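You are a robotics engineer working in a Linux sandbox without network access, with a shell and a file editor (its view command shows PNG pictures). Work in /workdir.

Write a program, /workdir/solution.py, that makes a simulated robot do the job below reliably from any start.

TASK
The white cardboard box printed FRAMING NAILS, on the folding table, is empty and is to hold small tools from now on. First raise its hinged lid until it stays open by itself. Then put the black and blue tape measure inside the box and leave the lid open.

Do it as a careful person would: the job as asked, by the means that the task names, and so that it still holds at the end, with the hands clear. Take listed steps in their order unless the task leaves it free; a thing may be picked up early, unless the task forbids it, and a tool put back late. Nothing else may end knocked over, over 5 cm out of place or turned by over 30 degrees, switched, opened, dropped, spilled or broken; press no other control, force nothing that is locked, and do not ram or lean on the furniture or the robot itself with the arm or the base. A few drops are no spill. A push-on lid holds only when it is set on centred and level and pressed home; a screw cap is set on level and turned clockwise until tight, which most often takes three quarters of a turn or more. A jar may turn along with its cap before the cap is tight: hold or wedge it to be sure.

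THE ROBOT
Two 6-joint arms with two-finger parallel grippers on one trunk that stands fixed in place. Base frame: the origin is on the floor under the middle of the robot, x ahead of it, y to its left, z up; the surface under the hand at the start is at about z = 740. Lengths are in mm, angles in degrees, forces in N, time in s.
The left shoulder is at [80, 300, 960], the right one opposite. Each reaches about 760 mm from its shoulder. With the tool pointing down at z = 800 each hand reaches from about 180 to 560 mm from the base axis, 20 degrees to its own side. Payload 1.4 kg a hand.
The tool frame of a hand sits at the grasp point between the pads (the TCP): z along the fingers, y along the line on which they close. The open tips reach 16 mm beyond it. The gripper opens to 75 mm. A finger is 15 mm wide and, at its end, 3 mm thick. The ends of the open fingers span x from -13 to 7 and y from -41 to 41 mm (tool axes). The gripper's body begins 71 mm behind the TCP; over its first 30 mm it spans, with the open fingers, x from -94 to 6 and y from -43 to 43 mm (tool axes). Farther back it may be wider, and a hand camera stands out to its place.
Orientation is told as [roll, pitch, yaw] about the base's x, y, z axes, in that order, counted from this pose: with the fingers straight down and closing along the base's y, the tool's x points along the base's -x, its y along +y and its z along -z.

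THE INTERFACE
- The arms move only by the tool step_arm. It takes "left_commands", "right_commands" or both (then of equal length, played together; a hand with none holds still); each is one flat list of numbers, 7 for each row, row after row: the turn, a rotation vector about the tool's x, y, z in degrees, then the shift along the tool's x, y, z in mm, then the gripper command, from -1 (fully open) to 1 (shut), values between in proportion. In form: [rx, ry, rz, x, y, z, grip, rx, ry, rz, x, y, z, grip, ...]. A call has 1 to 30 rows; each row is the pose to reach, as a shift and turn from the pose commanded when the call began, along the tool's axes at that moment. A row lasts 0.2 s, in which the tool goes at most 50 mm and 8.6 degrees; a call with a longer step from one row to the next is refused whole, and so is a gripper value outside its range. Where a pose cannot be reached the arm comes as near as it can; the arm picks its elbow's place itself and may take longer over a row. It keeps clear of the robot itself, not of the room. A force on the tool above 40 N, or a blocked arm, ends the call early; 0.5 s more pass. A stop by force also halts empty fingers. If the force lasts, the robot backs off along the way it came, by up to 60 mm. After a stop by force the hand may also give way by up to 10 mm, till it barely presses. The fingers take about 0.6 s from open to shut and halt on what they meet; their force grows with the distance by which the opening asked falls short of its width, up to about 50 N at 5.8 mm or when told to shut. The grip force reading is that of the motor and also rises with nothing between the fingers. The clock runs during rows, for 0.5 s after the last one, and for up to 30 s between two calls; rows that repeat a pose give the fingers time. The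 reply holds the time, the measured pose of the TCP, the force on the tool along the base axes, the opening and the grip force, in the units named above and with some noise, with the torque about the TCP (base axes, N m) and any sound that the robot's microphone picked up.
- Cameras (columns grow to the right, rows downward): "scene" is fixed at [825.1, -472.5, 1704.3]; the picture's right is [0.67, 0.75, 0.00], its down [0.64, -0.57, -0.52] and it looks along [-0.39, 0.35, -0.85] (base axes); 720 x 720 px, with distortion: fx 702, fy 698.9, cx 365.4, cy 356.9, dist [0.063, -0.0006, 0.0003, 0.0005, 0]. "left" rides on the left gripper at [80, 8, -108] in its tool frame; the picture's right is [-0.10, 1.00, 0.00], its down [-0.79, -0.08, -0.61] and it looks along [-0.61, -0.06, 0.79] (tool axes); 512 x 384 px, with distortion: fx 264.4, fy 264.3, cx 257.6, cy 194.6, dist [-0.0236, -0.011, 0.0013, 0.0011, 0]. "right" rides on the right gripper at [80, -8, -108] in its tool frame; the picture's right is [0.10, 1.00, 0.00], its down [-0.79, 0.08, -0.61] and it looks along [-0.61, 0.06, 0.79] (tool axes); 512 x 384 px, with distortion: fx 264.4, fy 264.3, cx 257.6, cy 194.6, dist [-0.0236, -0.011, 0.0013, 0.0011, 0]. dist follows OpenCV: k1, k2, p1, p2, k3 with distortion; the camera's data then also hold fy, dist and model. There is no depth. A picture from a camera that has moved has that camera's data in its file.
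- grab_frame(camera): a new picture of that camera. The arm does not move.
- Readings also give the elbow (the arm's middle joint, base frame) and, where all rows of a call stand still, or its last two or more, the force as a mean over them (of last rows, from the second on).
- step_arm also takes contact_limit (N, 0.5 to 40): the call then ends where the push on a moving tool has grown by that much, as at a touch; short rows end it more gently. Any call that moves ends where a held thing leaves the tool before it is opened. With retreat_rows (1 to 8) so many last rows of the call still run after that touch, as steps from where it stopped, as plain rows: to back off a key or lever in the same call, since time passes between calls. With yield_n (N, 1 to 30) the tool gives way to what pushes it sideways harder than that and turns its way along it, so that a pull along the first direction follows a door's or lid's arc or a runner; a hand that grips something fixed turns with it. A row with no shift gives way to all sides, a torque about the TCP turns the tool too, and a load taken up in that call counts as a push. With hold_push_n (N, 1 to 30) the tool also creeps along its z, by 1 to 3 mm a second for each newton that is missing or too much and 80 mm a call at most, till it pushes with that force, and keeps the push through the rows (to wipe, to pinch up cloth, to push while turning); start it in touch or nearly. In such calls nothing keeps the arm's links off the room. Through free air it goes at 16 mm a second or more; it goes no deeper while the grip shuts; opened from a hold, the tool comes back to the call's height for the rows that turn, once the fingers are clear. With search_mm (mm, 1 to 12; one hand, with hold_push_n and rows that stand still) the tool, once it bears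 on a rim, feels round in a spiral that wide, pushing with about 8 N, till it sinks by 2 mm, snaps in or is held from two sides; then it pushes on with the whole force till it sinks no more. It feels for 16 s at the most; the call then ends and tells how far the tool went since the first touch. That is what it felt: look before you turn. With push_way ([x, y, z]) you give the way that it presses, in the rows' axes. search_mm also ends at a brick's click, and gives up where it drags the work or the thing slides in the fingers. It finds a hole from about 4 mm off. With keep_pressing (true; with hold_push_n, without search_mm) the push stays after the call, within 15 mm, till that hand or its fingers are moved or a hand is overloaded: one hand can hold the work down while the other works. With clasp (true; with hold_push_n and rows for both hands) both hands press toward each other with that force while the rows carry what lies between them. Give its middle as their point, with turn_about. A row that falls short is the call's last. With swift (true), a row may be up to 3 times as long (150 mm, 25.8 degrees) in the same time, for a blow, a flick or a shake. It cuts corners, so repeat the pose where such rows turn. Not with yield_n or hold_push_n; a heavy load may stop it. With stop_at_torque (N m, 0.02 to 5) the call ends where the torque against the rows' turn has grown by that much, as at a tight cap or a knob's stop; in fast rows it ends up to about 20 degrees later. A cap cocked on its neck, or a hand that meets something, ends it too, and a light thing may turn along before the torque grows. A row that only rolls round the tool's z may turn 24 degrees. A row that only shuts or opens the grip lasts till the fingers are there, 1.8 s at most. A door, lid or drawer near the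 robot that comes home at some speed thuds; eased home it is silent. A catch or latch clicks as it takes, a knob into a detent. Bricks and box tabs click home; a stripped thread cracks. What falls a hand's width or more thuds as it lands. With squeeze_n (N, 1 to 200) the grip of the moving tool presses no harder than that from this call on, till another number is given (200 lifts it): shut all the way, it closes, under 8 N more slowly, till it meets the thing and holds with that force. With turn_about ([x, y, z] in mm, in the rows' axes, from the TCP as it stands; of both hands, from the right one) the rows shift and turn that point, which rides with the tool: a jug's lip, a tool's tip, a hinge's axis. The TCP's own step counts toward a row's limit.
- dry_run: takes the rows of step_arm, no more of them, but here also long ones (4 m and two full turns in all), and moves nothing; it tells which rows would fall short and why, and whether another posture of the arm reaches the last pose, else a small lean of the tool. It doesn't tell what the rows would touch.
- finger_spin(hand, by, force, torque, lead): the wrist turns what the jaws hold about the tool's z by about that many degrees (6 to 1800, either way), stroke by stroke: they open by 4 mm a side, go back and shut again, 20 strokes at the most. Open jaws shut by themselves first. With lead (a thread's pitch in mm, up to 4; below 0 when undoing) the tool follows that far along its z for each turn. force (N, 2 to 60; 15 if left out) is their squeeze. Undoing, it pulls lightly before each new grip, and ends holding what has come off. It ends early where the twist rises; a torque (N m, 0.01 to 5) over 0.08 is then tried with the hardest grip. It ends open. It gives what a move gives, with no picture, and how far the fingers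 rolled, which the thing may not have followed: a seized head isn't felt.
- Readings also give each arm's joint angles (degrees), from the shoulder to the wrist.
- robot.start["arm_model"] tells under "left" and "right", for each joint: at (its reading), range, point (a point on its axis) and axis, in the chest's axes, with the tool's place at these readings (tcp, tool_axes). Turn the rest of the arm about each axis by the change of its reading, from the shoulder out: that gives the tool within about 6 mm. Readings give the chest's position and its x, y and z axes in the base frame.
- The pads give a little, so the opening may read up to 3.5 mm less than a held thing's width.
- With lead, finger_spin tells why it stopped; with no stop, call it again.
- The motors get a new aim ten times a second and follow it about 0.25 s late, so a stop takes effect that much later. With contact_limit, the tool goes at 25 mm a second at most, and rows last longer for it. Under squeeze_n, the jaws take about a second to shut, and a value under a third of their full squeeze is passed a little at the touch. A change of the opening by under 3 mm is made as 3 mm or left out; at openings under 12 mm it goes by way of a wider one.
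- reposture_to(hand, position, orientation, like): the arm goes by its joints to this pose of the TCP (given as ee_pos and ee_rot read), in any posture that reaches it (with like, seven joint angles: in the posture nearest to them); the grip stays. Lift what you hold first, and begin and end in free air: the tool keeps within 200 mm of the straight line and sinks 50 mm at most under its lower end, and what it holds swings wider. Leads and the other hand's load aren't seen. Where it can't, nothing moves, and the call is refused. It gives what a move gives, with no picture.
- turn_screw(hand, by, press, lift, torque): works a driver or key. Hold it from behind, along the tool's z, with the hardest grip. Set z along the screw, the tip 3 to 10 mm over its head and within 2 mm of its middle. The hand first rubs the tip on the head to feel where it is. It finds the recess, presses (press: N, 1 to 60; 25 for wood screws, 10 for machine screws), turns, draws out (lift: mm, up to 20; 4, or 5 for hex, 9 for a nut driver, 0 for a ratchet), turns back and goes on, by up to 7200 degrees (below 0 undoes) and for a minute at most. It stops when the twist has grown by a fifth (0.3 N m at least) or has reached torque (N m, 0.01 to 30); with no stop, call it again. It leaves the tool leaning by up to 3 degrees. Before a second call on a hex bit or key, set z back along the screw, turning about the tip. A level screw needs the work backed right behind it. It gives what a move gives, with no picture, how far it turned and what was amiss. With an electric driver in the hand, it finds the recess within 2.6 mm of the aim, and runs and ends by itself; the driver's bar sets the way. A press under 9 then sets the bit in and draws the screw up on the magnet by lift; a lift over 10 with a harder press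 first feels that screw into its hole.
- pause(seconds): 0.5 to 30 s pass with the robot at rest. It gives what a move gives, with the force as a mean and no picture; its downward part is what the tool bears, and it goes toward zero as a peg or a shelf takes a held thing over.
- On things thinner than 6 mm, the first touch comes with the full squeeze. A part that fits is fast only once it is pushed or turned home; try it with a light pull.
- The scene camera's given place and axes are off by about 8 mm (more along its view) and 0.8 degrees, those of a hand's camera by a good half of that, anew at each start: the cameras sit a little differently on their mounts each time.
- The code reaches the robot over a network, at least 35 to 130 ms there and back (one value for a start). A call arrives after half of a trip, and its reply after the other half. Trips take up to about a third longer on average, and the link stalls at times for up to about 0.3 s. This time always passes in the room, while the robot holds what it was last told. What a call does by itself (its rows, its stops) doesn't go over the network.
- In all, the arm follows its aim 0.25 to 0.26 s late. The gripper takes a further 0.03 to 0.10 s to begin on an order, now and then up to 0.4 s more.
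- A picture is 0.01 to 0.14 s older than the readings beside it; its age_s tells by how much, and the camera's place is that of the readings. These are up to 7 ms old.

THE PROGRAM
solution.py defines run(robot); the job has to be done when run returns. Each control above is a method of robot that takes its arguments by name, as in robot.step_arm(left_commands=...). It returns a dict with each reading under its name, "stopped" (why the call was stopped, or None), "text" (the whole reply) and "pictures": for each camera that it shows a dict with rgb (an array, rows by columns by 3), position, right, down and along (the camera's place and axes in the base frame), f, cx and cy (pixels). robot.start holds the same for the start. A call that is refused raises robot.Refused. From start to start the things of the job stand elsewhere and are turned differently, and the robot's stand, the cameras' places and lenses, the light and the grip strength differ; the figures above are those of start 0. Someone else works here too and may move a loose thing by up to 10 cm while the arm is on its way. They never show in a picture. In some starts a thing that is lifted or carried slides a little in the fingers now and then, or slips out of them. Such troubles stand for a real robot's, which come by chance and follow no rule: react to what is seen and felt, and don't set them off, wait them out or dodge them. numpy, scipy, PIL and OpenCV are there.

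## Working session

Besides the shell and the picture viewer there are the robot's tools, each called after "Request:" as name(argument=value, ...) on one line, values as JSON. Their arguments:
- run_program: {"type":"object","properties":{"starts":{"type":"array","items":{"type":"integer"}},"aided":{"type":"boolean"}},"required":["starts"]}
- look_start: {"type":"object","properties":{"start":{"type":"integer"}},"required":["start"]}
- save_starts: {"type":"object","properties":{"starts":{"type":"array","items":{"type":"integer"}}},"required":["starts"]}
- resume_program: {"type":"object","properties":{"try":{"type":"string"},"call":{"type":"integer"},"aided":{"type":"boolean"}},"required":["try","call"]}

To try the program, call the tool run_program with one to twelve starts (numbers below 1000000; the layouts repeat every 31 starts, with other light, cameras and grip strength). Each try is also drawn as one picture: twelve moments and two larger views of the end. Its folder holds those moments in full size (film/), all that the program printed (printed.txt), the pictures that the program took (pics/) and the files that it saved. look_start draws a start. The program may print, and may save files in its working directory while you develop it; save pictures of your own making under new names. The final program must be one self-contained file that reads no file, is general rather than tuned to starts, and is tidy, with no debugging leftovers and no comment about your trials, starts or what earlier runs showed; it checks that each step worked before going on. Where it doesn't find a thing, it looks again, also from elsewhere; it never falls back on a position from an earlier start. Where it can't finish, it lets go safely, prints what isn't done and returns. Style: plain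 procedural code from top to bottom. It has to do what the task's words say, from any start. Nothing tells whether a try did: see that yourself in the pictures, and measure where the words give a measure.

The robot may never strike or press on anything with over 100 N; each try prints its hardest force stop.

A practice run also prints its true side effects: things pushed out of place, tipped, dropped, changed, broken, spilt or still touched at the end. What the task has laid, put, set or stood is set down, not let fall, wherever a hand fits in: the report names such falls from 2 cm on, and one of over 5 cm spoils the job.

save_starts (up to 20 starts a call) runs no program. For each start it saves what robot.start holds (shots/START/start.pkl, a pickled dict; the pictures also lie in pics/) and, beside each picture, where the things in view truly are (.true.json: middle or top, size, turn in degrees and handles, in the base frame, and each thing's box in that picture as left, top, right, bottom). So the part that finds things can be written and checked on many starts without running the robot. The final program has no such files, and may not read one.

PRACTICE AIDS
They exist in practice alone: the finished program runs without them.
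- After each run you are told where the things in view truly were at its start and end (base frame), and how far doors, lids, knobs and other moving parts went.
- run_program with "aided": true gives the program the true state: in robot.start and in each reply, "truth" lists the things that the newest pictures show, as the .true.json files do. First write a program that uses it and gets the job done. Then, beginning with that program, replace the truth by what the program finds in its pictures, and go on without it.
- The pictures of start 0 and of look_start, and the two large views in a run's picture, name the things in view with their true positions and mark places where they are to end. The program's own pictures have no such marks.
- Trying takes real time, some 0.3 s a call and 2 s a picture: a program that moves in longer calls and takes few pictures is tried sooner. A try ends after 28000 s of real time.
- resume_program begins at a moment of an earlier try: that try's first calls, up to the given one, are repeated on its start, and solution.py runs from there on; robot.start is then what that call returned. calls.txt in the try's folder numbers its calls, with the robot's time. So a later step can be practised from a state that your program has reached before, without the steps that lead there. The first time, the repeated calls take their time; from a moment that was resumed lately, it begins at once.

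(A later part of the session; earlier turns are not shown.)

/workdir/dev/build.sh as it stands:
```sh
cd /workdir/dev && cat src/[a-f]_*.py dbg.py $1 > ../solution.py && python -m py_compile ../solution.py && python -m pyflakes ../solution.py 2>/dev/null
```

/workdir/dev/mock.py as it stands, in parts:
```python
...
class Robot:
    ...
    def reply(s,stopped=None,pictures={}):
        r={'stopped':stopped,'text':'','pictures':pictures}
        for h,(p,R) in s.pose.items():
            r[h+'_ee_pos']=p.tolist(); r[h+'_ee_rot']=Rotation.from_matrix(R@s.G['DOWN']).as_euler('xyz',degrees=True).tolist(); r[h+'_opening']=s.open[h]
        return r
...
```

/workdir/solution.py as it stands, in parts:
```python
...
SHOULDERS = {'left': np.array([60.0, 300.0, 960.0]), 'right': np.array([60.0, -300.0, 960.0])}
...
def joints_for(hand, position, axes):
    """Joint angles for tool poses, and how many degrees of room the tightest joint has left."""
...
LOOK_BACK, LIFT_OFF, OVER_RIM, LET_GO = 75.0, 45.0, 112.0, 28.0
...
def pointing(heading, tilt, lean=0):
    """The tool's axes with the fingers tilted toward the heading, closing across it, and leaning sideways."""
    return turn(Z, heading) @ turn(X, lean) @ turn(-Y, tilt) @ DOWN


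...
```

```bash
cd /workdir/dev && cat src/d_plan*; cat src/a_head*
```

```text
# ---------------------------------------------------------------- the arms

DOWN = np.diag([-1.0, 1.0, -1.0])
SHOULDERS = {'left': np.array([60.0, 300.0, 960.0]), 'right': np.array([60.0, -300.0, 960.0])}
SHOULDER_OFFSET, UPPER_ARM, FOREARM, WRIST_LINK, FOREARM_CRANK = 20.0, 264.0, 252.3, 73.8, 13.8
WRIST_CENTRE = np.array([-43.2, 0.0, -166.8])
JOINT_LOW = np.array([-140, -88, 2, -88, -88, -118])
JOINT_HIGH = np.array([140, 118, 175, 88, 88, 118])
JOINT_FRICTION = np.array([0.15, 0.45, 0.3, 0.35, 0.27, 0.25])
FULL_OPENING = 75.0
FINGERTIP = np.array([0.0, 0.0, 16.0])

# Balls (x, y, z, radius) that cover the hand, in the tool frame; a finger's y counts from its pad.
FINGER_BALLS = np.array([[-2, 1, 10, 7], [-7, 2, -2, 11], [-6, 6, -19, 12], [-25, 3, -17, 10], [-9, 12, -40, 16],
                         [-38, 10, -39, 14], [-9, 16, -56, 16], [-45, 16, -57, 16], [-78, 16, -55, 16]], float)
BODY_BALLS = np.array([[-17, 26, -78, 23], [-17, -26, -78, 23], [-70, 26, -78, 25], [-70, -26, -78, 25],
                       [-43, 0, -105, 33], [-43, 0, -140, 32], [-43, 0, -170, 34], [5, 0, -118, 10],
                       [25, 0, -118, 10], [45, 0, -118, 10], [65, 0, -119, 11], [92, 0, -121, 23]], float)
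HELD_BALL = [0, 0, 8, 48]
FINGER_COUNT = 2 * len(FINGER_BALLS)
CAMERA_BALLS = slice(FINGER_COUNT + 8, FINGER_COUNT + len(BODY_BALLS))
WRIST_BALLS = slice(FINGER_COUNT + len(BODY_BALLS), FINGER_COUNT + len(BODY_BALLS) + 5)


def other_hand(hand):
    return HANDS[1 - HANDS.index(hand)]


def joints_for(hand, position, axes):
    """Joint angles for tool poses, and how many degrees of room the tightest joint has left."""
    wrist = position + axes @ WRIST_CENTRE - SHOULDERS[hand]
    swing = np.arctan2(wrist[..., 1], wrist[..., 0])
    local = inverse(turn(Z, np.degrees(swing))) @ axes
    side = np.arcsin(np.clip(local[..., 1, 2], -1, 1))
    pitch = np.arctan2(local[..., 0, 2], local[..., 2, 2]) % (2 * np.pi)
    roll = np.arctan2(local[..., 1, 0], local[..., 1, 1])
    out = np.hypot(wrist[..., 0], wrist[..., 1]) - SHOULDER_OFFSET - WRIST_LINK * np.sin(pitch)
    up = wrist[..., 2] - WRIST_LINK * np.cos(pitch)
    bend = np.arccos(np.clip((out ** 2 + up ** 2 - UPPER_ARM ** 2 - FOREARM ** 2) / (2 * UPPER_ARM * FOREARM), -1, 1))
    lean = np.arctan2(out, up) - np.arctan2(FOREARM * np.sin(bend), UPPER_ARM + FOREARM * np.cos(bend))
    joints = np.degrees(np.stack([swing, lean, bend, pitch - lean - bend, side, roll], -1))
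    joints += [0, 0, FOREARM_CRANK, -FOREARM_CRANK, 0, 0]
    stretch_left = (UPPER_ARM + FOREARM - np.hypot(out, up)) / 2
    return joints, np.minimum(np.minimum(joints - JOINT_LOW, JOINT_HIGH - joints).min(-1), stretch_left)


def arm_frames(hand, joints):
    """The tool's pose at the joint angles, and the centres of balls that cover the arm behind the hand."""
    swing = turn(Z, joints[..., 0])
    pitches = np.cumsum(joints[..., 1:4], -1) - [0, FOREARM_CRANK, 0]
    upper, fore, link = (swing @ turn(Y, pitches[..., k]) for k in range(3))
    shoulder = SHOULDERS[hand] + SHOULDER_OFFSET * swing[..., 0]
    elbow = shoulder + UPPER_ARM * upper[..., 2]
    knuckle = elbow + FOREARM * fore[..., 2]
    wrist = knuckle + WRIST_LINK * link[..., 2]
    axes = link @ turn(-X, joints[..., 4]) @ turn(Z, joints[..., 5])
    centres = [wrist - 62 * link[..., 0], knuckle] + [knuckle + (elbow - knuckle) * k / 5 for k in range(1, 6)]
    return wrist - axes @ WRIST_CENTRE, axes, np.stack(centres, -2)


def arm_balls(hand, joints, opening, held=()):
    """Centres and radii of balls that cover the fingers, the hand, the arm and what is held, in that order."""
    position, axes, arm = arm_frames(hand, joints)
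    finger = FINGER_BALLS + [0, opening / 2, 0, 0]
    tool = np.vstack([finger, finger * [1, -1, 1, 1], BODY_BALLS, np.reshape(held, (-1, 4))])
    centres = position[..., None, :] + tool[:, :3] @ inverse(axes)
    cut = FINGER_COUNT + len(BODY_BALLS)
    return (np.concatenate([centres[..., :cut, :], arm, centres[..., cut:, :]], -2),
            np.r_[tool[:cut, 3], 38, 48, np.full(5, 44), tool[cut:, 3]])


def whole_arm(hand, joints):
    """Centres and radii of balls that cover all of the arm, from the open fingers to the shoulder."""
    centres, radii = arm_balls(hand, joints, FULL_OPENING)
    upper = np.linspace(centres[..., -1, :], SHOULDERS[hand] - 40 * Z, 7, axis=-2)
    return np.concatenate([centres, upper], -2), np.r_[radii, np.full(7, 50)]


# ---------------------------------------------------------------- what is in the way

def block(middle, half, axes=np.eye(3), rounding=0.0):
    """A cuboid of the given half sizes, grown all round by the rounding."""
    return np.asarray(middle, float), axes, np.asarray(half, float), rounding


# The heights allowed for flat things lying about, for the black tool case and for the blue beaker.
LOW_CLUTTER, BLACK_CLUTTER, BLUE_CLUTTER = 30.0, 205.0, 260.0
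CELL_SIZE = 15
CELLS = grid(range(100, 1001, CELL_SIZE), range(-900, 901, CELL_SIZE), [TABLE]).reshape(61, 121, 3)
STAND = [block([0, 0, 826], [158, 440, 29]), block([0, 0, 1200], [0, 0, 400], rounding=35),
         block([0, 0, 420], [70, 70, 420]),
         *(block(shoulder - 55 * Z, [0, 0, 55], rounding=58) for shoulder in SHOULDERS.values())]


def wall_blocks(box):
    axes, low = box_axes(box), -BOX_HEIGHT / 2
    ends = [block(box['at'] + axes @ [x, BOX_DEPTH / 2, low], [1.5, BOX_DEPTH / 2, -low], axes)
            for x in (1.5 - BOX_HALF_LENGTH, BOX_HALF_LENGTH - 1.5)]
    sides = [block(box['at'] + axes @ [0, y, low], [BOX_HALF_LENGTH, 1.5, -low], axes) for y in (1.5, BOX_DEPTH - 1.5)]
    return ends + sides


def lid_blocks(box):
    axes = lid_axes(box)
    return [block(box['at'] + axes @ [0, reach / 2, 1], [half, reach / 2, 1], axes)
            for half, reach in ((BOX_HALF_LENGTH, BOX_DEPTH), (TAB_HALF_WIDTH, TAB_END))]


def box_blocks(box):
    return wall_blocks(box) + lid_blocks(box) if box else []


def tape_blocks(tape):
    return [block(tape['at'], TAPE_HALF - 10, tape['axes'], 10)] if tape else []


def arm_blocks(world, hand):
    centres, radii = arm_balls(hand, joints_for(hand, *world['pose'][hand])[0], FULL_OPENING)
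    coarse = [4, 13, FINGER_COUNT + 4, CAMERA_BALLS.stop - 1, WRIST_BALLS.start, WRIST_BALLS.start + 1, -4, -2]
    return [block(centres[k], [0, 0, 0], rounding=radii[k] + 35) for k in coarse]


def gaps(centres, radii, blocks):
    """How far each ball is from the nearest block."""
    nearest = np.full(centres.shape[:-1], 1e3)
    for middle, axes, half, rounding in blocks:
        outside = np.maximum(np.abs((centres - middle) @ axes) - half, 0)
        nearest = np.minimum(nearest, np.sqrt(np.einsum('...i,...i', outside, outside)) - rounding)
    return nearest - radii


def clearance(world, hand, centres, radii, blocks):
    """The least gap between an arm and the blocks, the other things on the table, and the rest of the robot."""
    gap = gaps(centres, radii, blocks + STAND + arm_blocks(world, other_hand(hand)))
    cells = np.moveaxis((centres[..., :2] - CELLS[0, 0, :2]) / CELL_SIZE, -1, 0)
    for top, distances in world['tall']:
        aside = map_coordinates(distances, cells, order=1, mode='nearest')
        gap = np.minimum(gap, np.hypot(aside, np.maximum(centres[..., 2] - top, 0)) - radii)
    body = slice(FINGER_COUNT, WRIST_BALLS.stop)
    low = (centres[..., body, 2] - radii[body]).min(-1) - TABLE - LOW_CLUTTER
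    between = np.linalg.norm(centres[..., CAMERA_BALLS, None, :] - centres[..., None, WRIST_BALLS, :], axis=-1)
    own = (between - radii[CAMERA_BALLS, None] - radii[WRIST_BALLS]).min((-1, -2))
    return np.minimum(np.minimum(gap.min(-1), low), 3 * own)


def shortfall(value, least, plenty):
    """A cost that is 0 where the value is plenty, 1 where it is just enough, and rises steeply below that."""
    lack = np.maximum(plenty - value, 0) / (plenty - least)
    return lack ** 2 + 120 * np.maximum(lack - 1, 0)


def plan_way(world, hand, goal, opening):
    """Joint angles along a way from the hand's present pose to the goal that keeps clear, or None."""
    start = joints_for(hand, *world['pose'][hand])[0]
    chance = np.random.default_rng(0)
    scatter = chance.normal(size=(400, 2, 6)) * np.linspace(0, 1, 400)[:, None, None] * [22, 22, 22, 30, 25, 25]
    along = chance.uniform(0, 0.4, (400, 2, 1)) * [[1], [-1]] + [[0], [1]]
    vias = np.clip(start + (goal - start) * along + scatter, JOINT_LOW + [8, 8, 35, 8, 8, 8], JOINT_HIGH - 8)
    corners = np.concatenate([np.tile(start, (400, 1, 1)), vias, np.tile(goal, (400, 1, 1))], 1)
    share = np.linspace(0, 1, 12, endpoint=False)[:, None]
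    ways = (corners[:, :-1, None] * (1 - share) + corners[:, 1:, None] * share).reshape(400, -1, 6)
    ways = np.concatenate([ways, corners[:, -1:]], 1)
    centres, radii = arm_balls(hand, ways, opening, HELD_BALL if world['holder'] == hand else ())
    gap = clearance(world, hand, centres, radii, box_blocks(world['box']) + tape_blocks(world['tape']))
    gap = np.minimum(gap, 2 * ((centres[..., 2] - radii).min(-1) - TABLE - LOW_CLUTTER))
    travelled = np.cumsum(np.linalg.norm(np.diff(centres, axis=1, prepend=centres[:, :1]), axis=-1).max(-1), 1)
    left = travelled[:, -1:] - travelled
    wanted = np.minimum(60, np.minimum(gap[:, :1] + 0.4 * travelled, gap[:, -1:] + 0.4 * left))
    cost = travelled[:, -1] / 400 + (np.maximum(wanted - gap, 0).max(1) / 15) ** 2
    cost += 100 * (gap < np.minimum(wanted - 4, 15)).any(1)
    return ways[cost.argmin()] if cost.min() < 100 else None


# ---------------------------------------------------------------- planning the lid

def shut_finger_skin():
    """Points on the outside of the shut fingers, from their tip."""
    back = np.arange(0, 75, 2.0)
    flare = np.interp(back, [0, 6, 16, 43, 56, 61], [-9, -13, -22, -43, -65, -90])
    half = np.interp(back, [0, 11, 21, 35, 56, 66], [3, 5.5, 7.5, 13, 25, 30])
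    return np.array([[x, side * y, -b] for b, f, h in zip(back, flare, half) for side in (1, -1)
                     for x, y in ((6, h), (6, h / 3), ((6 + f) / 2, h), (f, 0.6 * h))])


SKIN = shut_finger_skin()


def depth_under_lid(axes, reach, aside=0.0):
    """How far under the lid the fingertip is when the fingers touch it; axes and reach are the lid's."""
    skin = SKIN @ inverse(axes)
    x, y = np.abs(skin[..., 0] + aside), skin[..., 1] + reach[..., None]
    under = ((x < TAB_HALF_WIDTH) & (y < TAB_END)) | ((x < BOX_HALF_LENGTH) & (y < BOX_DEPTH))
    return np.where(under, skin[..., 2], -100).max(-1)


def hooking_ways(box):
    """Ways to raise the lid with the shut fingertips under its tab, in the box's frame.

    Gives the tool's axes, its places (outside, under the tab, along the arc, backed off), the lid's
    angle at each place, and a cost that grows where the finger is steep or has little hold.
    """
    heading, tilt, roll = grid(range(-90, 91, 10), range(30, 81, 5), range(-180, 180, 10)).T
    axes = turn(Z, heading - 90) @ turn(-Y, tilt) @ DOWN @ turn(Z, roll)
    skin = SKIN @ inverse(axes)
    first = BOX_DEPTH + 1 - np.where(skin[..., 2] < 45, skin[..., 1], 100).min(-1)

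    def reach(angle):
        inward = np.interp(angle, [72, 100], [0, 1]) if box['lid'] < 20 else 1
        return (first - np.interp(angle, [8, 65], [-1, 4])) * (1 - inward) + 145 * inward

    on_lid, start = turn(X, box['lid']).T @ axes, reach(box['lid'])
    depth = depth_under_lid(on_lid, start)
    slope = np.hypot((depth - depth_under_lid(on_lid, start + 8)) / 8,
                     (depth_under_lid(on_lid, start, 6) - depth_under_lid(on_lid, start, -6)) / 12)
    hold = sum(depth_under_lid(on_lid, start + miss) > -50 for miss in range(1, 15))
    cost = shortfall(-slope, -1.8, -0.5) + shortfall(-depth, -40, -15) + shortfall(hold, 9, 13)
    axes, first, cost = axes[cost <= 3], first[cost <= 3], cost[cost <= 3]
    angles = np.linspace(box['lid'], LID_AIM, int(np.ceil((LID_AIM - box['lid']) / 9)) + 1)
    arc = [np.c_[0 * first, reach(a), -depth_under_lid(turn(X, a).T @ axes, reach(a))] @ turn(X, a).T for a in angles]
    lid = turn(X, box['lid'])
    under = arc[0] - np.interp(box['lid'], [20, 35], [12, 35]) * lid[:, 2] - lid[:, 1]
    back = -axes[:, :, 2] * [1, 1, 0] / np.linalg.norm(axes[:, :2, 2], axis=1, keepdims=True)
    outside = under + (back * [45, 15, 0] + [0, 20 if box['lid'] < 20 else 45, 0]) @ lid.T
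    tips = np.stack([outside, under, *arc, arc[-1] - 45 * turn(X, LID_AIM)[:, 2]], 1)
    return axes, tips - (axes @ FINGERTIP)[:, None], np.r_[angles[0], angles[0], angles, LID_AIM], cost


def marks_in_view(world, hand, position, axes, box):
    """How well the hand's camera, with the fingers shut, would see the lettering from these poses."""
    camera = world['mount'][hand]
    lid = lid_axes(box)
    points = (box['at'] + MARK_POINTS @ lid.T - position[..., None, :]) @ axes
    rays = points - camera['position']
    rays /= np.linalg.norm(rays, axis=-1, keepdims=True)
    seen = in_picture(camera, project(camera, points), 30)
    for ball in np.vstack([FINGER_BALLS, FINGER_BALLS * [1, -1, 1, 1], BODY_BALLS[:4]]):
        seen &= np.linalg.norm(np.cross(rays, ball[:3] - camera['position']), axis=-1) > ball[3] + 4
    facing = -np.einsum('...mi,...i->...m', rays, lid[:, 2] @ axes)
    return (seen * np.clip((facing - 0.3) / 0.3, 0, 1)).sum(-1)


def plan_look_at_lid(world, hand, outside, axes):
    """A pose near the start of the hooking from which the hand's camera reads the lettering well."""
    box = world['box']
    up, back, inward, dip = grid((50, 80, 110, 140), (0, 40, 80), (0, 40, 80), (0, 15, 30)).T
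    lid = lid_axes(box)
    level = np.cross(axes[:, 2], -Z)
    looks = turn(level / np.linalg.norm(level), dip) @ axes
    places = outside + up[:, None] * Z - back[:, None] * axes[:, 2] - inward[:, None] * lid[:, 1]
    joints, room = joints_for(hand, places, looks)
    cost = 3 * shortfall(marks_in_view(world, hand, places, looks, box), 10, 45) + shortfall(room, 5, 12)
    blocks = box_blocks(box) + tape_blocks(world['tape'])
    cost += shortfall(clearance(world, hand, *arm_balls(hand, joints, 0), blocks), 20, 40)
    cost += np.linalg.norm(places - outside, axis=1) / 150 + dip / 40
    return cost.min(), (places[cost.argmin()], looks[cost.argmin()])


def plan_lid(world):
    """The hand, the pose to look from and the way of the tool that raise the lid best, or None."""
    box = world['box']
    axes, places, angles, cost = hooking_ways(box)
    tool_axes, tool_places = box_axes(box) @ axes, box['at'] + places @ box_axes(box).T
    plans = []
    for hand in HANDS:
        joints, room = joints_for(hand, tool_places, np.repeat(tool_axes[:, None], len(angles), 1))
        good = np.flatnonzero(room.min(1) > 2)
        centres, radii = arm_balls(hand, joints[good], 0)
        near_box = np.min([gaps(centres[:, k, FINGER_COUNT:], radii[FINGER_COUNT:], box_blocks(dict(box, lid=angle)))
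                           for k, angle in enumerate(angles)], (0, 2))
        around = clearance(world, hand, centres, radii, tape_blocks(world['tape'])).min(1)
        total = cost[good] + 2 * shortfall(room[good].min(1), 2, 16) + 4 * shortfall(near_box, 4, 30)
        total += 2 * shortfall(around, 15, 60)
        for k in np.argsort(total)[:8]:
            way = good[k]
            look_cost, look = plan_look_at_lid(world, hand, tool_places[way, 0], tool_axes[way])
            plans.append({'cost': total[k] + look_cost, 'hand': hand, 'look': look, 'axes': axes[way],
                          'places': places[way]})
            plans[-1]['dbg'] = (cost[way], room[way].min(), near_box[k], around[k], look_cost)
    best = min(plans, key=lambda plan: plan['cost'], default=None)
    return best if best and best['cost'] < 300 else None


# ---------------------------------------------------------------- planning the carry

TILTS, HEADINGS = np.arange(-45, 46, 7.5), np.arange(0, 360, 15.0)
LOOK_BACK, LIFT_OFF, OVER_RIM, LET_GO = 75.0, 45.0, 112.0, 28.0
LID_BERTH, RELAY_COST = 55.0, 3.5
# A tape measure that hangs low in the fingers lands early; one that stops higher than this has met the box's rim.
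HIGHEST_LANDING = 62.0


def pointing(heading, tilt, lean=0):
    """The tool's axes with the fingers tilted toward the heading, closing across it, and leaning sideways."""
    return turn(Z, heading) @ turn(X, lean) @ turn(-Y, tilt) @ DOWN


def grip_height(width):
    """How high over its support the tape measure is taken: standing (the narrow grip) or lying (the wide one)."""
    return 46.0 if width < 50 else 22.0


def grip_on(tape):
    """Where to take the tape measure, the heading to close across, and its width there."""
    standing = abs(tape['axes'][2, 1]) < 0.5
    across = 1 if standing else 2
    heading = np.degrees(np.arctan2(-tape['axes'][0, across], tape['axes'][1, across]))
    width = 2 * TAPE_HALF[across]
    return tape['at'] + (grip_height(width) - TAPE_HALF[3 - across]) * Z, heading, width


def way_out(axes, inside):
    """The shift of the tool between the grip and free air: straight up in the box, else back along the fingers."""
    return 0 * axes[..., 2] + OVER_RIM * Z if inside else 25 * Z - LOOK_BACK * axes[..., 2]


def reach_costs(world, hand, points, headings, width, inside, taking, leans=0):
    """For each point, heading and tilt, how awkward it is to take the tape measure there or to set it down."""
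    axes = pointing(headings[:, None], TILTS, np.reshape(leans, (-1, 1)))
    shifts = way_out(axes, inside)[..., None, :] * [[0], [0], [1]] + [0 * Z, LIFT_OFF * Z, 0 * Z]
    joints, room = joints_for(hand, points[:, None, None, None] + shifts, axes[:, :, None])
    cost = 2 * shortfall(room.min(-1), 4, 16) + (TILTS / 40) ** 2
    good = cost < 100
    centres, radii = arm_balls(hand, joints[good], FULL_OPENING if taking else min(width + LET_GO, FULL_OPENING))
    cost[good] += 2 * shortfall(clearance(world, hand, centres, radii, []).min(-1), 12, 55)
    cost[good] += 4 * shortfall(gaps(centres, radii, box_blocks(world['box'])).min((-1, -2)), -6 if taking else 6, 35)
    if taking:
        from_lid = gaps(centres, radii, lid_blocks(world['box'])).min((-1, -2))
        cost[good] += (np.maximum(LID_BERTH - from_lid, 0) / 14) ** 2
    else:
        ends = points[:, None, None] + [[1], [-1]] * turn(Z, headings)[:, None, :, 0] * (TAPE_HALF[0] + 3 - width / 2)
        cost += 4 * shortfall(gaps(ends, width / 2, box_blocks(world['box'])).min(-1), 12, 42)[..., None]
    return cost


def places_to_put(world, width, height):
    """Each hand's choices to set the tape measure down, with their costs for each spot, heading and tilt.

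    They lie in the open box or, to try again from there with either hand, on a bare spot of the table.
    """
    box, now = world['box'], dict(world, pose=world['parked'])
    opened = with_lid_open(now)
    floor = grid(range(-60, 61, 20), range(-24, 25, 12), [BOX_FLOOR - BOX_HEIGHT + height])
    floor = box_middle(box) + floor @ box_axes(box).T
    table = world['bare'] + height * Z
    put = {hand: reach_costs(opened, hand, floor, HEADINGS, width, True, False) for hand in HANDS}
    then = np.min([(reach_costs(opened, hand, table, HEADINGS, width, False, True) + put[hand].min((0, 1))).min(-1)
                   for hand in HANDS], 0)
    then = np.minimum(then, np.roll(then, len(HEADINGS) // 2, 1))[..., None] + RELAY_COST
    return ([(hand, True, floor, put[hand]) for hand in HANDS]
            + [(hand, False, table, reach_costs(now, hand, table, HEADINGS, width, False, False) + then)
               for hand in HANDS if len(table)])


def with_lid_open(world):
    return world if lid_is_open(world['box']) else dict(world, box=dict(world['box'], lid=LID_AIM))


def plan_take(world):
    """The hand, heading, tilt and lean with which to take the tape measure so that it gets into the box best."""
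    point, across, width = grip_on(world['tape'])
    from_box, now = in_box(world['box'], point), dict(world, pose=world['parked'])
    flips, twists, leans = (grid((0, 180), (0, -12, 12, -24, 24), (0, -15, 15)) if width < 50
                            else grid((0, 180, 90, 270), [0], [0])).T
    headings, doubt = across + flips + twists, (twists / 14) ** 2 + (leans / 10) ** 2 + flips % 180 / 45
    plans = []
    for hand, inside, _, put in places_to_put(world, width, grip_height(width)):
        by_then = with_lid_open(now) if inside else now
        cost = reach_costs(by_then, hand, point[None], headings, width, from_box, True, leans)[0]
        cost += doubt[:, None] + put.min((0, 1))
        for missed_hand, missed_axes in world['missed']:
            apart = angle_between(pointing(headings[:, None], TILTS, leans[:, None]), missed_axes)
            cost += 4 * (hand == missed_hand) * np.maximum(1 - apart / 40, 0)
        grasp, tilt = np.unravel_index(cost.argmin(), cost.shape)
        plans.append({'cost': cost.min(), 'hand': hand, 'heading': headings[grasp], 'tilt': TILTS[tilt],
                      'lean': leans[grasp], 'inside': inside, 'from_box': from_box, 'width': width})
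    return min(plans, key=lambda plan: plan['cost'])


def plan_straddle(world, hand, point, heading, tilt):
    """Poses that bring the fingers down round a lying tape measure, which is nearly as wide as they open.

    Where there is room, one fingertip goes down well beside it and nudges it out from under the other.
    """
    up, out, lean = np.array([[35, 7, 25], [6, 7, 25], [6, -7, 25], [6, -7, 0], [0, -7, 0]]).T
    level, plans = pointing(heading, tilt), []
    for side in (1, -1):
        tip, axes = FINGERTIP + side * FULL_OPENING / 2 * Y, pointing(heading, tilt, -side * lean)
        places = point + (tip + side * out[:, None] * Y) @ level.T + up[:, None] * Z - axes @ tip
        joints, room = joints_for(hand, places, axes)
        gap = clearance(world, hand, *arm_balls(hand, joints, FULL_OPENING), box_blocks(world['box']))
        plans.append((shortfall(room.min(), 2, 16) + shortfall(gap.min(), 0, 35), list(zip(places, axes))))
    cost, way = min(plans, key=lambda plan: plan[0])
    return way if cost < 3 else [(point, level)]


def plan_put(world, take):
    """The cost and the pose of setting the tape measure down as it is held, and whether that is in the box."""
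    plans = []
    for hand, inside, spots, cost in places_to_put(world, take['width'], grip_height(take['width'])):
        if hand == take['hand'] and (lid_is_open(world['box']) or not inside):
            cost = cost[..., TILTS == take['tilt']]
            spot, heading, _ = np.unravel_index(cost.argmin(), cost.shape)
            plans.append((cost.min(), (spots[spot], pointing(HEADINGS[heading], take['tilt'])), inside))
    return min(plans, key=lambda plan: plan[0], default=(np.inf, None, False))


def plan_view(world, spot, far):
    """A hand and a pose from which its camera looks down on the spot from about that far, or None."""
    heading, tilt, distance = grid(range(-120, 121, 20), (-15, 0, 15, 30, 45), (far - 40, far, far + 40)).T
    axes, plans = pointing(heading, tilt), []
    for hand in HANDS:
        camera = world['mount'][hand]['position']
        places = spot - np.einsum('nij,nj->ni', axes, camera + distance[:, None] * [-0.33, 0, 0.94])
        joints, room = joints_for(hand, places, axes)
        blocks = box_blocks(world['box'])
        gap = clearance(dict(world, pose=world['parked']), hand, *arm_balls(hand, joints, FULL_OPENING), blocks)
        cost = shortfall(room, 4, 16) + shortfall(gap, 20, 50) + shortfall(places[:, 2], TABLE + 120, TABLE + 140)
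        cost += 8 * hidden(spot + grid((-30, 30), (-30, 30), (-15,)), (places + axes @ camera)[:, None], blocks).mean(1)
        cost += ((tilt + 15) / 50) ** 2
        cost += np.linalg.norm(places - world['pose'][hand][0], axis=1) / 250
        cost += angle_between(axes, world['pose'][hand][1]) / 90
        plans.append((cost.min(), hand, (places[cost.argmin()], axes[cost.argmin()])))
    cost, hand, pose = min(plans, key=lambda plan: plan[0])
    return (hand, pose) if cost < 100 else None
"""Open the FRAMING NAILS box by the tab of its lid and set the tape measure down inside it.

Lengths are in mm and angles in degrees. A pose is a position and a matrix whose columns are its axes.
"""
import base64
import itertools
import zlib

import cv2
import numpy as np
from scipy.ndimage import map_coordinates
from scipy.optimize import least_squares, minimize
from scipy.spatial.transform import Rotation

X, Y, Z = np.eye(3)
HANDS = ('right', 'left')
TABLE = 740.0
TABLE_MIDDLE = np.array([480.0, 0.0, TABLE])

# The box. Its frame sits in the middle of the hinge: x along it, y toward the tab, z up.
BOX_HALF_LENGTH, BOX_DEPTH, BOX_HEIGHT, BOX_FLOOR = 117.5, 161.0, 85.0, 3.0
TAB_HALF_WIDTH, TAB_END = 25.0, 175.0
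LID_THICKNESS = 2.0
LID_AIM, LID_OPEN_ENOUGH = 120.0, 104.0
# The lettering on the lid, one bit for each square millimetre.
LETTERING_BITS = (
    'eNrtWDtuHSEUHYQUurCBSGwkCttKYc0Quci2RnLhMluYyIVbpNdgiXADA5e/Yvs5UlKYxm/OGy6Hc7/Py/K+/r/1aYEB'
    'WwkcPbZRMAN2C87/IeCXTZi8g9NgwFzCxAPAHt4PIGJ3wMIhMmAqYvwOqA7fBWyPGHtwNBzMA5ZYEXAynEcDppNBAJE5'
    'INMNOHKQ+KVwDLENMeYoYvkiiyVoZry5p6Crp/iZNli0wxolvyRsrzARr44aROx8EA3Gz02yeIujINJljKEg+WpRJdNd'
    'gySPkfpqyWPN1TbEjjF0ZljtYly1i1kiXbsYCbYujgRZ6+KTzOl2Ux2I8WZ7X79g7c+4Flmb4a1yXq9gr4gbCKY7NUkC'
    'i+kV5Gb5Oiro1mWioL5WQTl67NytRrGkurLK+BQW+g0KDgQljAQFzEhPsFk0y9lrcJi/TbCPNz7BnhNTjxgxkxdnabBO'
    'sO21WVxfqGdfx2BdlnIM8nuwfQyKx/O8ppOIS8psVQiKp4jJI9XIYM9GDtymGhkOtNvJgcLCkAs9RFRpO7KCRCeVhCkK'
    'esDFrCoKZhdv+zq4WBg5xCB1mSDLwsGPvQp+lXYcZbPDHRMXT7pQW+k+YDMbY5DAJAbl0Ek6l/UksFB/7gLDnBo0mIt2'
    'j9qgTnZVvZUmu32SNNUBCcoqZDLBKt5yq6OFPcl7+KTeFM3b+J9kGPKuywxV1ykY47En+IrUnqWxnNRBMXExVyNBto8E'
    'WddJ2nHL5fezqkm2dh5ML7atLn6sywytXFwiJJ4nmpLCToJNSfFPNnaZoiBNh4QvTNeLg3o3JUkUzlxrJmiyAkXBPbuI'
    'd9NMOIT3CspRwXAI0ZNOYv7QSd64Nj1piW+ZZmatzoxppQbMTzM342Slh1Cmk5b4YoLTaYbNp5n9Wk3hJ96YHhWZkyBT'
    'pQAjQWF4vhEq6H+H5PjFQi3ge2mJ93CJ2GO+Jf9mkrqXMg8eNsXnr2Ee9Pe2sp8HrTTMdPOgYZbYliCx1OaEQILWd0bZ'
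    'dZLVt2eh+lIkFe/kFUrsrCuSfOe5GZPURZmmB0WCNlr2VJZMcE2WIeLxwGR5O0r/E7fRstReCDzw4jAWKXSF2hsj0Bdq'
    'dw4gbQx6npvqXOxLghiSRC0f8+9s9v6/hn+1fgO4OVaR')
LETTERING = np.unpackbits(np.frombuffer(zlib.decompress(base64.b64decode(LETTERING_BITS)), np.uint8))
LETTERING = cv2.GaussianBlur(LETTERING[:235 * 161].reshape(235, 161).T.astype(np.float32), (0, 0), 0.9)


def turn(axis, degrees):
    """Rotation matrices about a unit axis, one for each angle."""
    angle = np.radians(np.asarray(degrees, float))[..., None, None]
    cross = np.cross(np.eye(3), axis)
    return np.eye(3) + np.sin(angle) * cross + (1 - np.cos(angle)) * (cross @ cross)


def inverse(axes):
    return np.swapaxes(axes, -1, -2)


def angle_between(a, b):
    return np.degrees(np.arccos(np.clip(((a * b).sum((-1, -2)) - 1) / 2, -1, 1)))


def grid(*ranges):
    return np.array(list(itertools.product(*ranges)), float)


def box_axes(box):
    return turn(Z, box['yaw'])


def lid_axes(box):
    return turn(Z, box['yaw']) @ turn(X, box['lid'])


def box_middle(box):
    return box['at'] + box_axes(box) @ [0, BOX_DEPTH / 2, 0]


def lid_is_open(box):
    return box['lid'] >= LID_OPEN_ENOUGH


def in_box(box, point):
    return bool((np.abs((point - box_middle(box)) @ box_axes(box))[:2] < [BOX_HALF_LENGTH, BOX_DEPTH / 2]).all())
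```

```bash
cd /workdir/dev && cat dbg.py | head -80; grep -n "take\|gripped\|STOP\|put\|down" ../runs/037_start424/log.txt | head -40
```

```text
import pickle

def thing(world, name):
    for t in world['reply'].get('truth') or []:
        world.setdefault('truth', {})[t['name']] = t
    return world.get('truth', {}).get(name)

def true_box(world):
    l = thing(world, 'framing nail box lid')
    if l: return {'at': np.array(l['pivot']), 'yaw': np.degrees(np.arctan2(l['axis'][1], l['axis'][0])), 'lid': l['now']}

def dbg_box(world, box):
    if not box: return 'None'
    b = true_box(world)
    if not b: return '%s %.0f lid %.0f %s' % (box_middle(box)[:2].round(), box['yaw'], box['lid'], np.round(box.get('dbg', 0)))
    return 'err %s %.0f lid %.0f %s' % ((box_middle(box) - box_middle(b))[:2].round(), (box['yaw'] - b['yaw'] + 180) % 360 - 180, box['lid'], np.round(box.get('dbg', 0)))

def dbg_tape(world, tape):
    if not tape: return 'None'
    t = thing(world, 'tape measure'); p, h, w = grip_on(tape)
    if not t: return '%s %.0f w%.0f score %.2f' % (tape['at'].round(), h, w, tape['dbg'][0])
    return 'err %s %.0f w%.0f score %.2f' % ((tape['at'] - t['centre']).round(), (h - t['yaw'] + 90) % 180 - 90, w, tape['dbg'][0])

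def dbg_keep(world, camera, picture):
    thing(world, '')
    world.setdefault('kept', []).append({'camera': camera, 'picture': dict(picture, rgb=cv2.imencode('.png', picture['rgb'])[1]), 'truth': dict(world.get('truth', {})), 'box': world['box'], 'tape': world['tape'], 'time': world.get('time', 0)})

def dbg_end(world, undone):
    dbg(world, 'end', str(undone))
    pickle.dump(world['kept'], open('kept.pkl', 'wb'))

def dbg(world, hand, text):
    b = true_box(world); r = world['reply']; t = thing(world, 'tape measure')
    extra = ''
    if b:
        b0 = world.setdefault('box0', b)
        now = ' | lid %.0f shift %s %.0f' % (b['lid'], ((box_middle(b) - box_middle(b0)) @ box_axes(b0)).round() + 0, (b['yaw'] - b0['yaw'] + 180) % 360 - 180 + 0.001)
        if now != world.get('box_was'): extra = world['box_was'] = now
    if t and (t['centre'], t['yaw'], t['tilt']) != world.get('tape_was'):
        extra += ' | tape %s %s %s' % (t['centre'], t['yaw'], t['tilt']); world['tape_was'] = (t['centre'], t['yaw'], t['tilt'])
    world['time'] = r.get('time', world.get('time', 0))
    open('log.txt', 'a').write('%5.1f %s %s%s\n' % (world['time'], hand, text, extra))
9:  0.0 left take 5.5 heading 34 tilt 30 lean -15 inside True
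13: 62.9 left gripped 32.1 err [ 0.3 -0.3  1.9] | tape [661.0, 162.0, 776.0] 37.0 10
14: 66.3 left STOP stopped in row 1 (left hand): the force on the tool passed its limit at 40 N (the readings are from after the stop); the commanded pose is now the measured one | tape [625.0, 170.0, 776.0] 36.0 7
15: 67.5 left put 2.0 inside True open 31.6 | tape [626.0, 169.0, 776.0] 36.0 7
19: 76.3 right take 92.0 heading 85 tilt 22 lean 0 inside True
22: 76.3 right take 97.2 heading 85 tilt 22 lean 0 inside True
26: 76.3 right take 97.6 heading 85 tilt 22 lean 0 inside True
```

```bash
cd /workdir/dev && cat > x_trace.py <<'EOF'


_note = note
def note(world, reply):
    r = _note(world, reply)
    if world.get('holder') and 'left_force' in reply:
        h = world['holder']
        open('log.txt', 'a').write('   t %.1f pos %s rot %s F %s T %s J %s ik %s open %.1f\n' % (reply['time'], reply[h + '_ee_pos'], reply[h + '_ee_rot'], reply[h + '_force'], reply[h + '_ft_torque'], reply[h + '_joint angles'], np.round(np.r_[joints_for(h, *world['pose'][h])], 1), reply[h + '_opening']))
        if reply['stopped']: open('log.txt', 'a').write(reply['text'] + '\n')
    return r

_move = move
def move(world, hand, poses, opening, *a, **k):
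    poses = list(poses)
    if world.get('holder'):
        open('log.txt', 'a').write('  move from %s to %s (%d poses) joints %s lead %s\n' % (world['pose'][hand][0].round(1), poses[-1][0].round(1), len(poses), np.round(np.r_[joints_for(hand, *poses[-1])], 1), world['lead'][hand].round(2)))
    return _move(world, hand, poses, opening, *a, **k)
EOF
sh build.sh x_trace.py; tail -3 ../solution.py
```

```text
    if world.get('holder'):
        open('log.txt', 'a').write('  move from %s to %s (%d poses) joints %s lead %s\n' % (world['pose'][hand][0].round(1), poses[-1][0].round(1), len(poses), np.round(np.r_[joints_for(hand, *poses[-1])], 1), world['lead'][hand].round(2)))
    return _move(world, hand, poses, opening, *a, **k)
```

Request:
run_program(starts=[517], aided=true)

```text
start 517: the program ran to its end; ended at 98 s after 46 calls; force stops 1, the hardest at 40 N; side effects: none; picture: runs/039_start517/film.png
truly, at the start (base frame, mm): framing nail box lid middle [466.0, -124.0, 826.0], turned to -0.0 degrees (shut 0.0, open 125.0); tape measure middle [659.0, 164.0, 773.0], turned 34.0 degrees; framing nail box middle [465.0, -126.0, 782.0], turned 156.0 degrees; black tool case lid middle [363.0, -582.0, 933.0], turned to -0.0 degrees (shut 0.0, open 115.0); black tool case middle [361.0, -580.0, 832.0], turned 42.0 degrees; spirit level middle [460.0, -672.0, 854.0], turned 46.0 degrees; level rest block middle [456.0, -675.0, 784.0], turned 46.0 degrees; battery pack middle [608.0, -669.0, 790.0], turned -45.0 degrees
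truly, at the end (base frame, mm): framing nail box lid middle [416.0, -240.0, 896.0], turned to 118.7 degrees (shut 0.0, open 125.0); tape measure middle [427.0, -105.0, 776.0], turned -31.0 degrees; framing nail box inside top [465.0, -130.0, 743.0], turned 156.0 degrees; black tool case lid middle [363.0, -582.0, 933.0], turned to -0.0 degrees (shut 0.0, open 115.0); black tool case middle [361.0, -580.0, 832.0], turned 42.0 degrees; lag screw case lid middle [143.0, -759.0, 1012.0], turned to -0.0 degrees (shut 0.0, open 115.0); lag screw case middle [141.0, -757.0, 963.0], turned 41.0 degrees; cordless drill chuck middle [337.0, -795.0, 950.0], turned to 0.0 degrees (shut 0.0, open 360.0); spirit level middle [460.0, -672.0, 854.0], turned 46.0 degrees; parts organiser lid middle [126.0, -790.0, 916.0], turned to -0.0 degrees (shut 0.0, open 115.0); level rest block middle [456.0, -675.0, 784.0], turned 46.0 degrees; parts organiser middle [124.0, -788.0, 825.0], turned 48.0 degrees; cordless drill trigger middle [318.0, -879.0, 901.0], slid to -0.0 (shut 0.0, open 8.0); cordless drill middle [315.0, -891.0, 886.0], turned 77.0 degrees
truly, parts that move: framing nail box lid turns from 0 (shut) to 125 (open) degrees: -0 at the start, -0 to 118.7 on the way, 118.7 at the end; black tool case lid turns from 0 (shut) to 115 (open) degrees: -0 at the start, -0 to -0 on the way, -0 at the end; lag screw case lid turns from 0 (shut) to 115 (open) degrees: -0 at the start, -0 to -0 on the way, -0 at the end; cordless drill chuck turns from 0 (shut) to 360 (open) degrees: 0 at the start, 0 to 0 on the way, 0 at the end; parts organiser lid turns from 0 (shut) to 115 (open) degrees: -0 at the start, -0 to -0 on the way, -0 at the end; cordless drill trigger slides from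 0 (shut) to 8 (open) mm: -0 at the start, -0 to -0 on the way, -0 at the end
The lid is open and the tape measure is in the box.
```

```bash
cd /workdir/runs; cat 039_start517/log.txt | cut -c1-420 | head -60
```

```text
  0.0 box err [-26. -13.] -0 lid 0 0 | lid -0 shift [0. 0. 0.] 0 | tape [659.0, 164.0, 773.0] 34.0 1
  0.0 tape err [-26. -15.   1.] -2 w30 score 1.13
  0.0 left lid plan 2.0 [ 0.4 16.7 46.4 38.   1.1]
  0.0 left lettering 75 off [16.  2. 11.] skew 5.1
  0.0 stay err [-26. -13.] -0 lid 0 0
  0.0 stay err [-11. -11.] -0 lid 0 0
  0.0 box err [-10. -10.] 0 lid 132 [105.  28.] | lid 119 shift [ 2. -4.  0.] 0
  0.0 tape err [-10. -13.   1.] -2 w30 score 1.09
  0.0 left take 5.2 heading 32 tilt 30 lean -15 inside True
  0.0 tape err [ 8. -8. 14.] -1 w30 score 1.56
  0.0 tape err [ 6. -5. 13.] 1 w30 score 1.63
  0.0 left way of 1
 65.7 left gripped 31.8 err [-0.9  2.5 -0. ] | tape [659.0, 164.0, 777.0] 35.0 13
  move from [664.8 160.4 798.4] to [664.8 160.4 843.4] (1 poses) joints [-13.5  73.3  23.   53.5  12.8 -48.3   0.8] lead [ 0.15  0.45 -0.3   0.35  0.12 -0.21]
   t 68.0 pos [658.9, 161.5, 829.9] rot [-14.9, -27.7, 41.8] F [-8.5, 1.7, -3.5] T [-0.01, -0.13, 0.03] J [13.5, 72.9, 0.0, 26.3, 52.2, 102.8, 48.3] ik [-13.6  72.3  27.6  51.5  12.9 -48.4   1.9] open 31.8
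  move from [658.9 161.5 829.9] to [664.8 160.4 843.4] (1 poses) joints [-13.5  73.3  23.   53.5  12.8 -48.3   0.8] lead [ 0.15  0.45 -0.3   0.35  0.12 -0.21]
   t 68.9 pos [646.6, 163.4, 810.6] rot [-11.4, -25.7, 40.2] F [11.3, -2.4, -1.4] T [0.07, 0.06, 0.06] J [13.7, 74.3, 0.0, 26.7, 54.0, 103.1, 48.3] ik [-13.7  73.9  27.6  53.6  13.1 -48.4   1.9] open 31.8
time: 68.9
left_ee_pos: [646.6, 163.4, 810.6]
left_ee_rot: [-11.4, -25.7, 40.2]
left_force: [11.3, -2.4, -1.4]
left_ft_torque: [0.07, 0.06, 0.06]
left_opening: 31.8
left_grip_force: 57.5
left_joint angles: [13.7, 74.3, 0.0, 26.7, 54.0, 103.1, 48.3]
left_elbow: [326.0, 235.0, 1031.0]
right_ee_pos: [243.1, -481.6, 1036.3]
right_ee_rot: [-0.3, -35.1, -44.6]
right_force: [-0.5, -0.1, -1.3]
right_ft_torque: [-0.02, 0.01, 0.01]
right_opening: 75.0
right_grip_force: 0.0
right_joint angles: [-44.6, -24.6, 0.0, 115.0, 54.4, 90.3, 0.0]
right_elbow: [-3.8, -237.0, 1200.0]
left joints allow a turn about the tool's z of: [0.0, -70.0]
chest position: [0.1, 0.1, 960.0]
chest axes: [[1.0, 0.0, 0.0], [0.0, 1.0, 0.0], [0.0, 0.0, 1.0]]
stops so far: 1, the hardest at 40 N
stopped in row 1 (left hand): the force on the tool passed its limit at 40 N (the readings are from after the stop); the commanded pose is now the measured one
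 68.9 left STOP stopped in row 1 (left hand): the force on the tool passed its limit at 40 N (the readings are from after the stop); the commanded pose is now the measured one | tape [624.0, 173.0, 776.0] 37.0 6
  move from [646.6 163.4 810.6] to [646.6 163.4 810.6] (1 poses) joints [-13.7  73.9  27.6  53.6  13.1 -48.4   1.9] lead [0. 0. 0. 0. 0. 0.]
   t 70.0 pos [641.5, 164.7, 798.8] rot [-10.0, -24.7, 39.5] F [12.1, -3.5, -3.3] T [0.03, 0.05, 0.04] J [13.7, 75.3, 0.0, 26.9, 54.5, 103.1, 48.3] ik [-13.7  74.8  28.   53.9  13.  -48.3   2. ] open 31.8
 70.0 left put 2.0 inside True open 31.8 | tape [627.0, 172.0, 775.0] 37.0 6
  move from [641.5 164.7 798.8] to [ 419.4 -123.1  901. ] (18 poses) joints [-51.4  50.9  51.6  49.2  10.5 -18.7  13.9] lead [0. 0. 0. 0. 0. 0.]
   t 74.6 pos [419.8, -120.6, 903.3] rot [1.7, -30.9, -31.1] F [-5.9, 9.0, -5.0] T [-0.08, -0.02, -0.05] J [51.7, 50.1, 0.0, 52.7, 48.4, 102.0, 17.9] ik [-51.7  49.8  53.4  48.1  12.  -18.   15.2] open 31.8
 70.0 stay err [-10. -10.] -0 lid 132 [72. 11.] | tape [426.0, -104.0, 873.0] -30.0 9
  move from [ 419.8 -120.6  903.3] to [ 419.4 -123.1  804. ] (1 poses) joints [-51.4  55.1  66.2  30.4  10.5 -18.7  26.5] lead [-0.15  0.45  0.3  -0.3   0.27 -0.25]
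   t 81.0 pos [422.8, -124.2, 813.6] rot [0.1, -31.0, -29.8] F [3.0, -4.8, 3.9] T [0.2, 0.21, 0.0] J [51.3, 54.5, 0.0, 65.3, 31.0, 101.0, 18.6] ik [-51.3  54.3  65.8  30.7  11.  -18.7  26.1] open 31.8
  move from [ 422.8 -124.2  813.6] to [ 419.4 -123.1  808.6] (1 poses) joints [-51.4  54.7  65.8  31.2  10.5 -18.7  26.2] lead [ 0.15  0.45  0.3  -0.35 -0.27 -0.25]
   t 81.8 pos [421.9, -124.7, 813.1] rot [-0.2, -30.8, -29.9] F [-2.9, 3.9, 2.0] T [0.05, 0.09, -0.05] J [51.3, 54.6, 0.0, 65.4, 31.0, 100.6, 18.6] ik [-51.3  54.3  65.8  30.8  10.6 -18.6  26.1] open 31.8
 81.8 left down 24.1 sunk 0.5 fz 2.0 | tape [429.0, -108.0, 781.0] -30.0 10
  move from [ 421.9 -124.7  813.1] to [ 419.4 -123.1  808.1] (1 poses) joints [-51.4  54.8  65.9  31.1  10.5 -18.7  26.2] lead [ 0.    0.45  0.3   0.   -0.27 -0.25]
   t 82.5 pos [420.9, -125.6, 812.7] rot [-0.3, -30.8, -29.9] F [-1.2, 2.0, 2.8] T [0.2, 0.14, -0.04] J [51.4, 54.6, 0.0, 65.3, 31.0, 100.5, 18.7] ik [-51.4  54.4  65.8  30.7  10.6 -18.7  26.1] open 31.8
 82.5 left down 23.7 sunk 0.4 fz 2.8
  move from [ 420.9 -125.6  812.7] to [ 419.4 -123.1  807.7] (1 poses) joints [-51.4  54.8  65.9  31.   10.5 -18.7  26.2] lead [-0.15  0.45  0.3   0.35 -0.27 -0.25]
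   t 83.4 pos [422.2, -124.0, 812.1] rot [-0.2, -30.7, -29.8] F [-4.2, 6.6, 3.5] T [0.1, 0.15, 0.0] J [51.2, 54.7, 0.0, 65.3, 31.1, 100.5, 18.6] ik [-51.2  54.4  65.8  30.8  10.6 -18.6  26.1] open 31.8
 83.4 left down 23.1 sunk 0.6 fz 3.5
  move from [ 422.2 -124.   812.1] to [ 422.2 -124.   819.1] (1 poses) joints [-51.2  53.9  65.2  31.9  10.6 -18.6  25.5] lead [ 0.    0.45  0.3   0.35 -0.27 -0.25]
   t 84.1 pos [417.7, -122.1, 812.1] rot [0.3, -29.6, -30.3] F [-4.5, 6.3, 0.0] T [-0.02, 0.08, -0.01] J [51.4, 54.6, 0.0, 65.0, 32.6, 100.5, 18.6] ik [-51.5  54.4  65.5  32.3  10.6 -18.6  25.8] open 31.8
  move from [ 417.7 -122.1  812.1] to [ 417.7 -122.1  812.1] (1 poses) joints [-51.5  54.4  65.5  32.3  10.6 -18.6  25.8] lead [ 0.    0.    0.    0.35 -0.27 -0.25]
```

```bash
cd /workdir/dev && cp -r src src_bak7 && python - <<'EOF'
import glob
p=glob.glob('src/d_plan*')[0]; s=open(p).read()
new='''def plan_lift(hand, position, axes, from_box):
    """The pose to lift the gripped tape measure to: straight up, or drawn in a little where the arm is stretched."""
    inward = (SHOULDERS[hand] - position) * [1, 1, 0]
    places = position + (OVER_RIM if from_box else LIFT_OFF) * Z
    places = places + np.arange(0, 21, 4)[:, None] * inward / np.linalg.norm(inward)
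    return places[np.minimum(joints_for(hand, places, axes)[1], 6).argmax()], axes


def plan_put(world, take):'''
assert s.count('def plan_put(world, take):')==1
open(p,'w').write(s.replace('def plan_put(world, take):',new))
p=glob.glob('src/f_job*')[0]; s=open(p).read()
old="    lifted = (position + (OVER_RIM if take['from_box'] else LIFT_OFF) * Z, axes)\n"
assert old in s
open(p,'w').write(s.replace(old,"    lifted = plan_lift(hand, position, axes, take['from_box'])\n"))
EOF
sh build.sh x_trace.py; cd /workdir && python -c "
import solution as s, numpy as np
a=s.pointing(32,30,-15)
p=np.array([664.8,160.4,798.4])
print(s.joints_for('left',p,a), s.plan_lift('left',p,a,False)[0], s.joints_for('left',*s.plan_lift('left',p,a,False)))
print(s.plan_lift('left',np.array([400,200,790.]),s.pointing(0,0),False)[0])"
```

```text
(array([-13.21571448,  70.26783536,  39.75976292,  38.53761914,
        11.3607738 , -46.04962204]), np.float64(6.592560857199828)) [657.00495733 162.19925257 843.4       ] (array([-13.21889135,  64.89703949,  40.09234147,  43.57638113,
        11.36243062, -46.05238684]), np.float64(6.761813957049071))
[400. 200. 835.]
```

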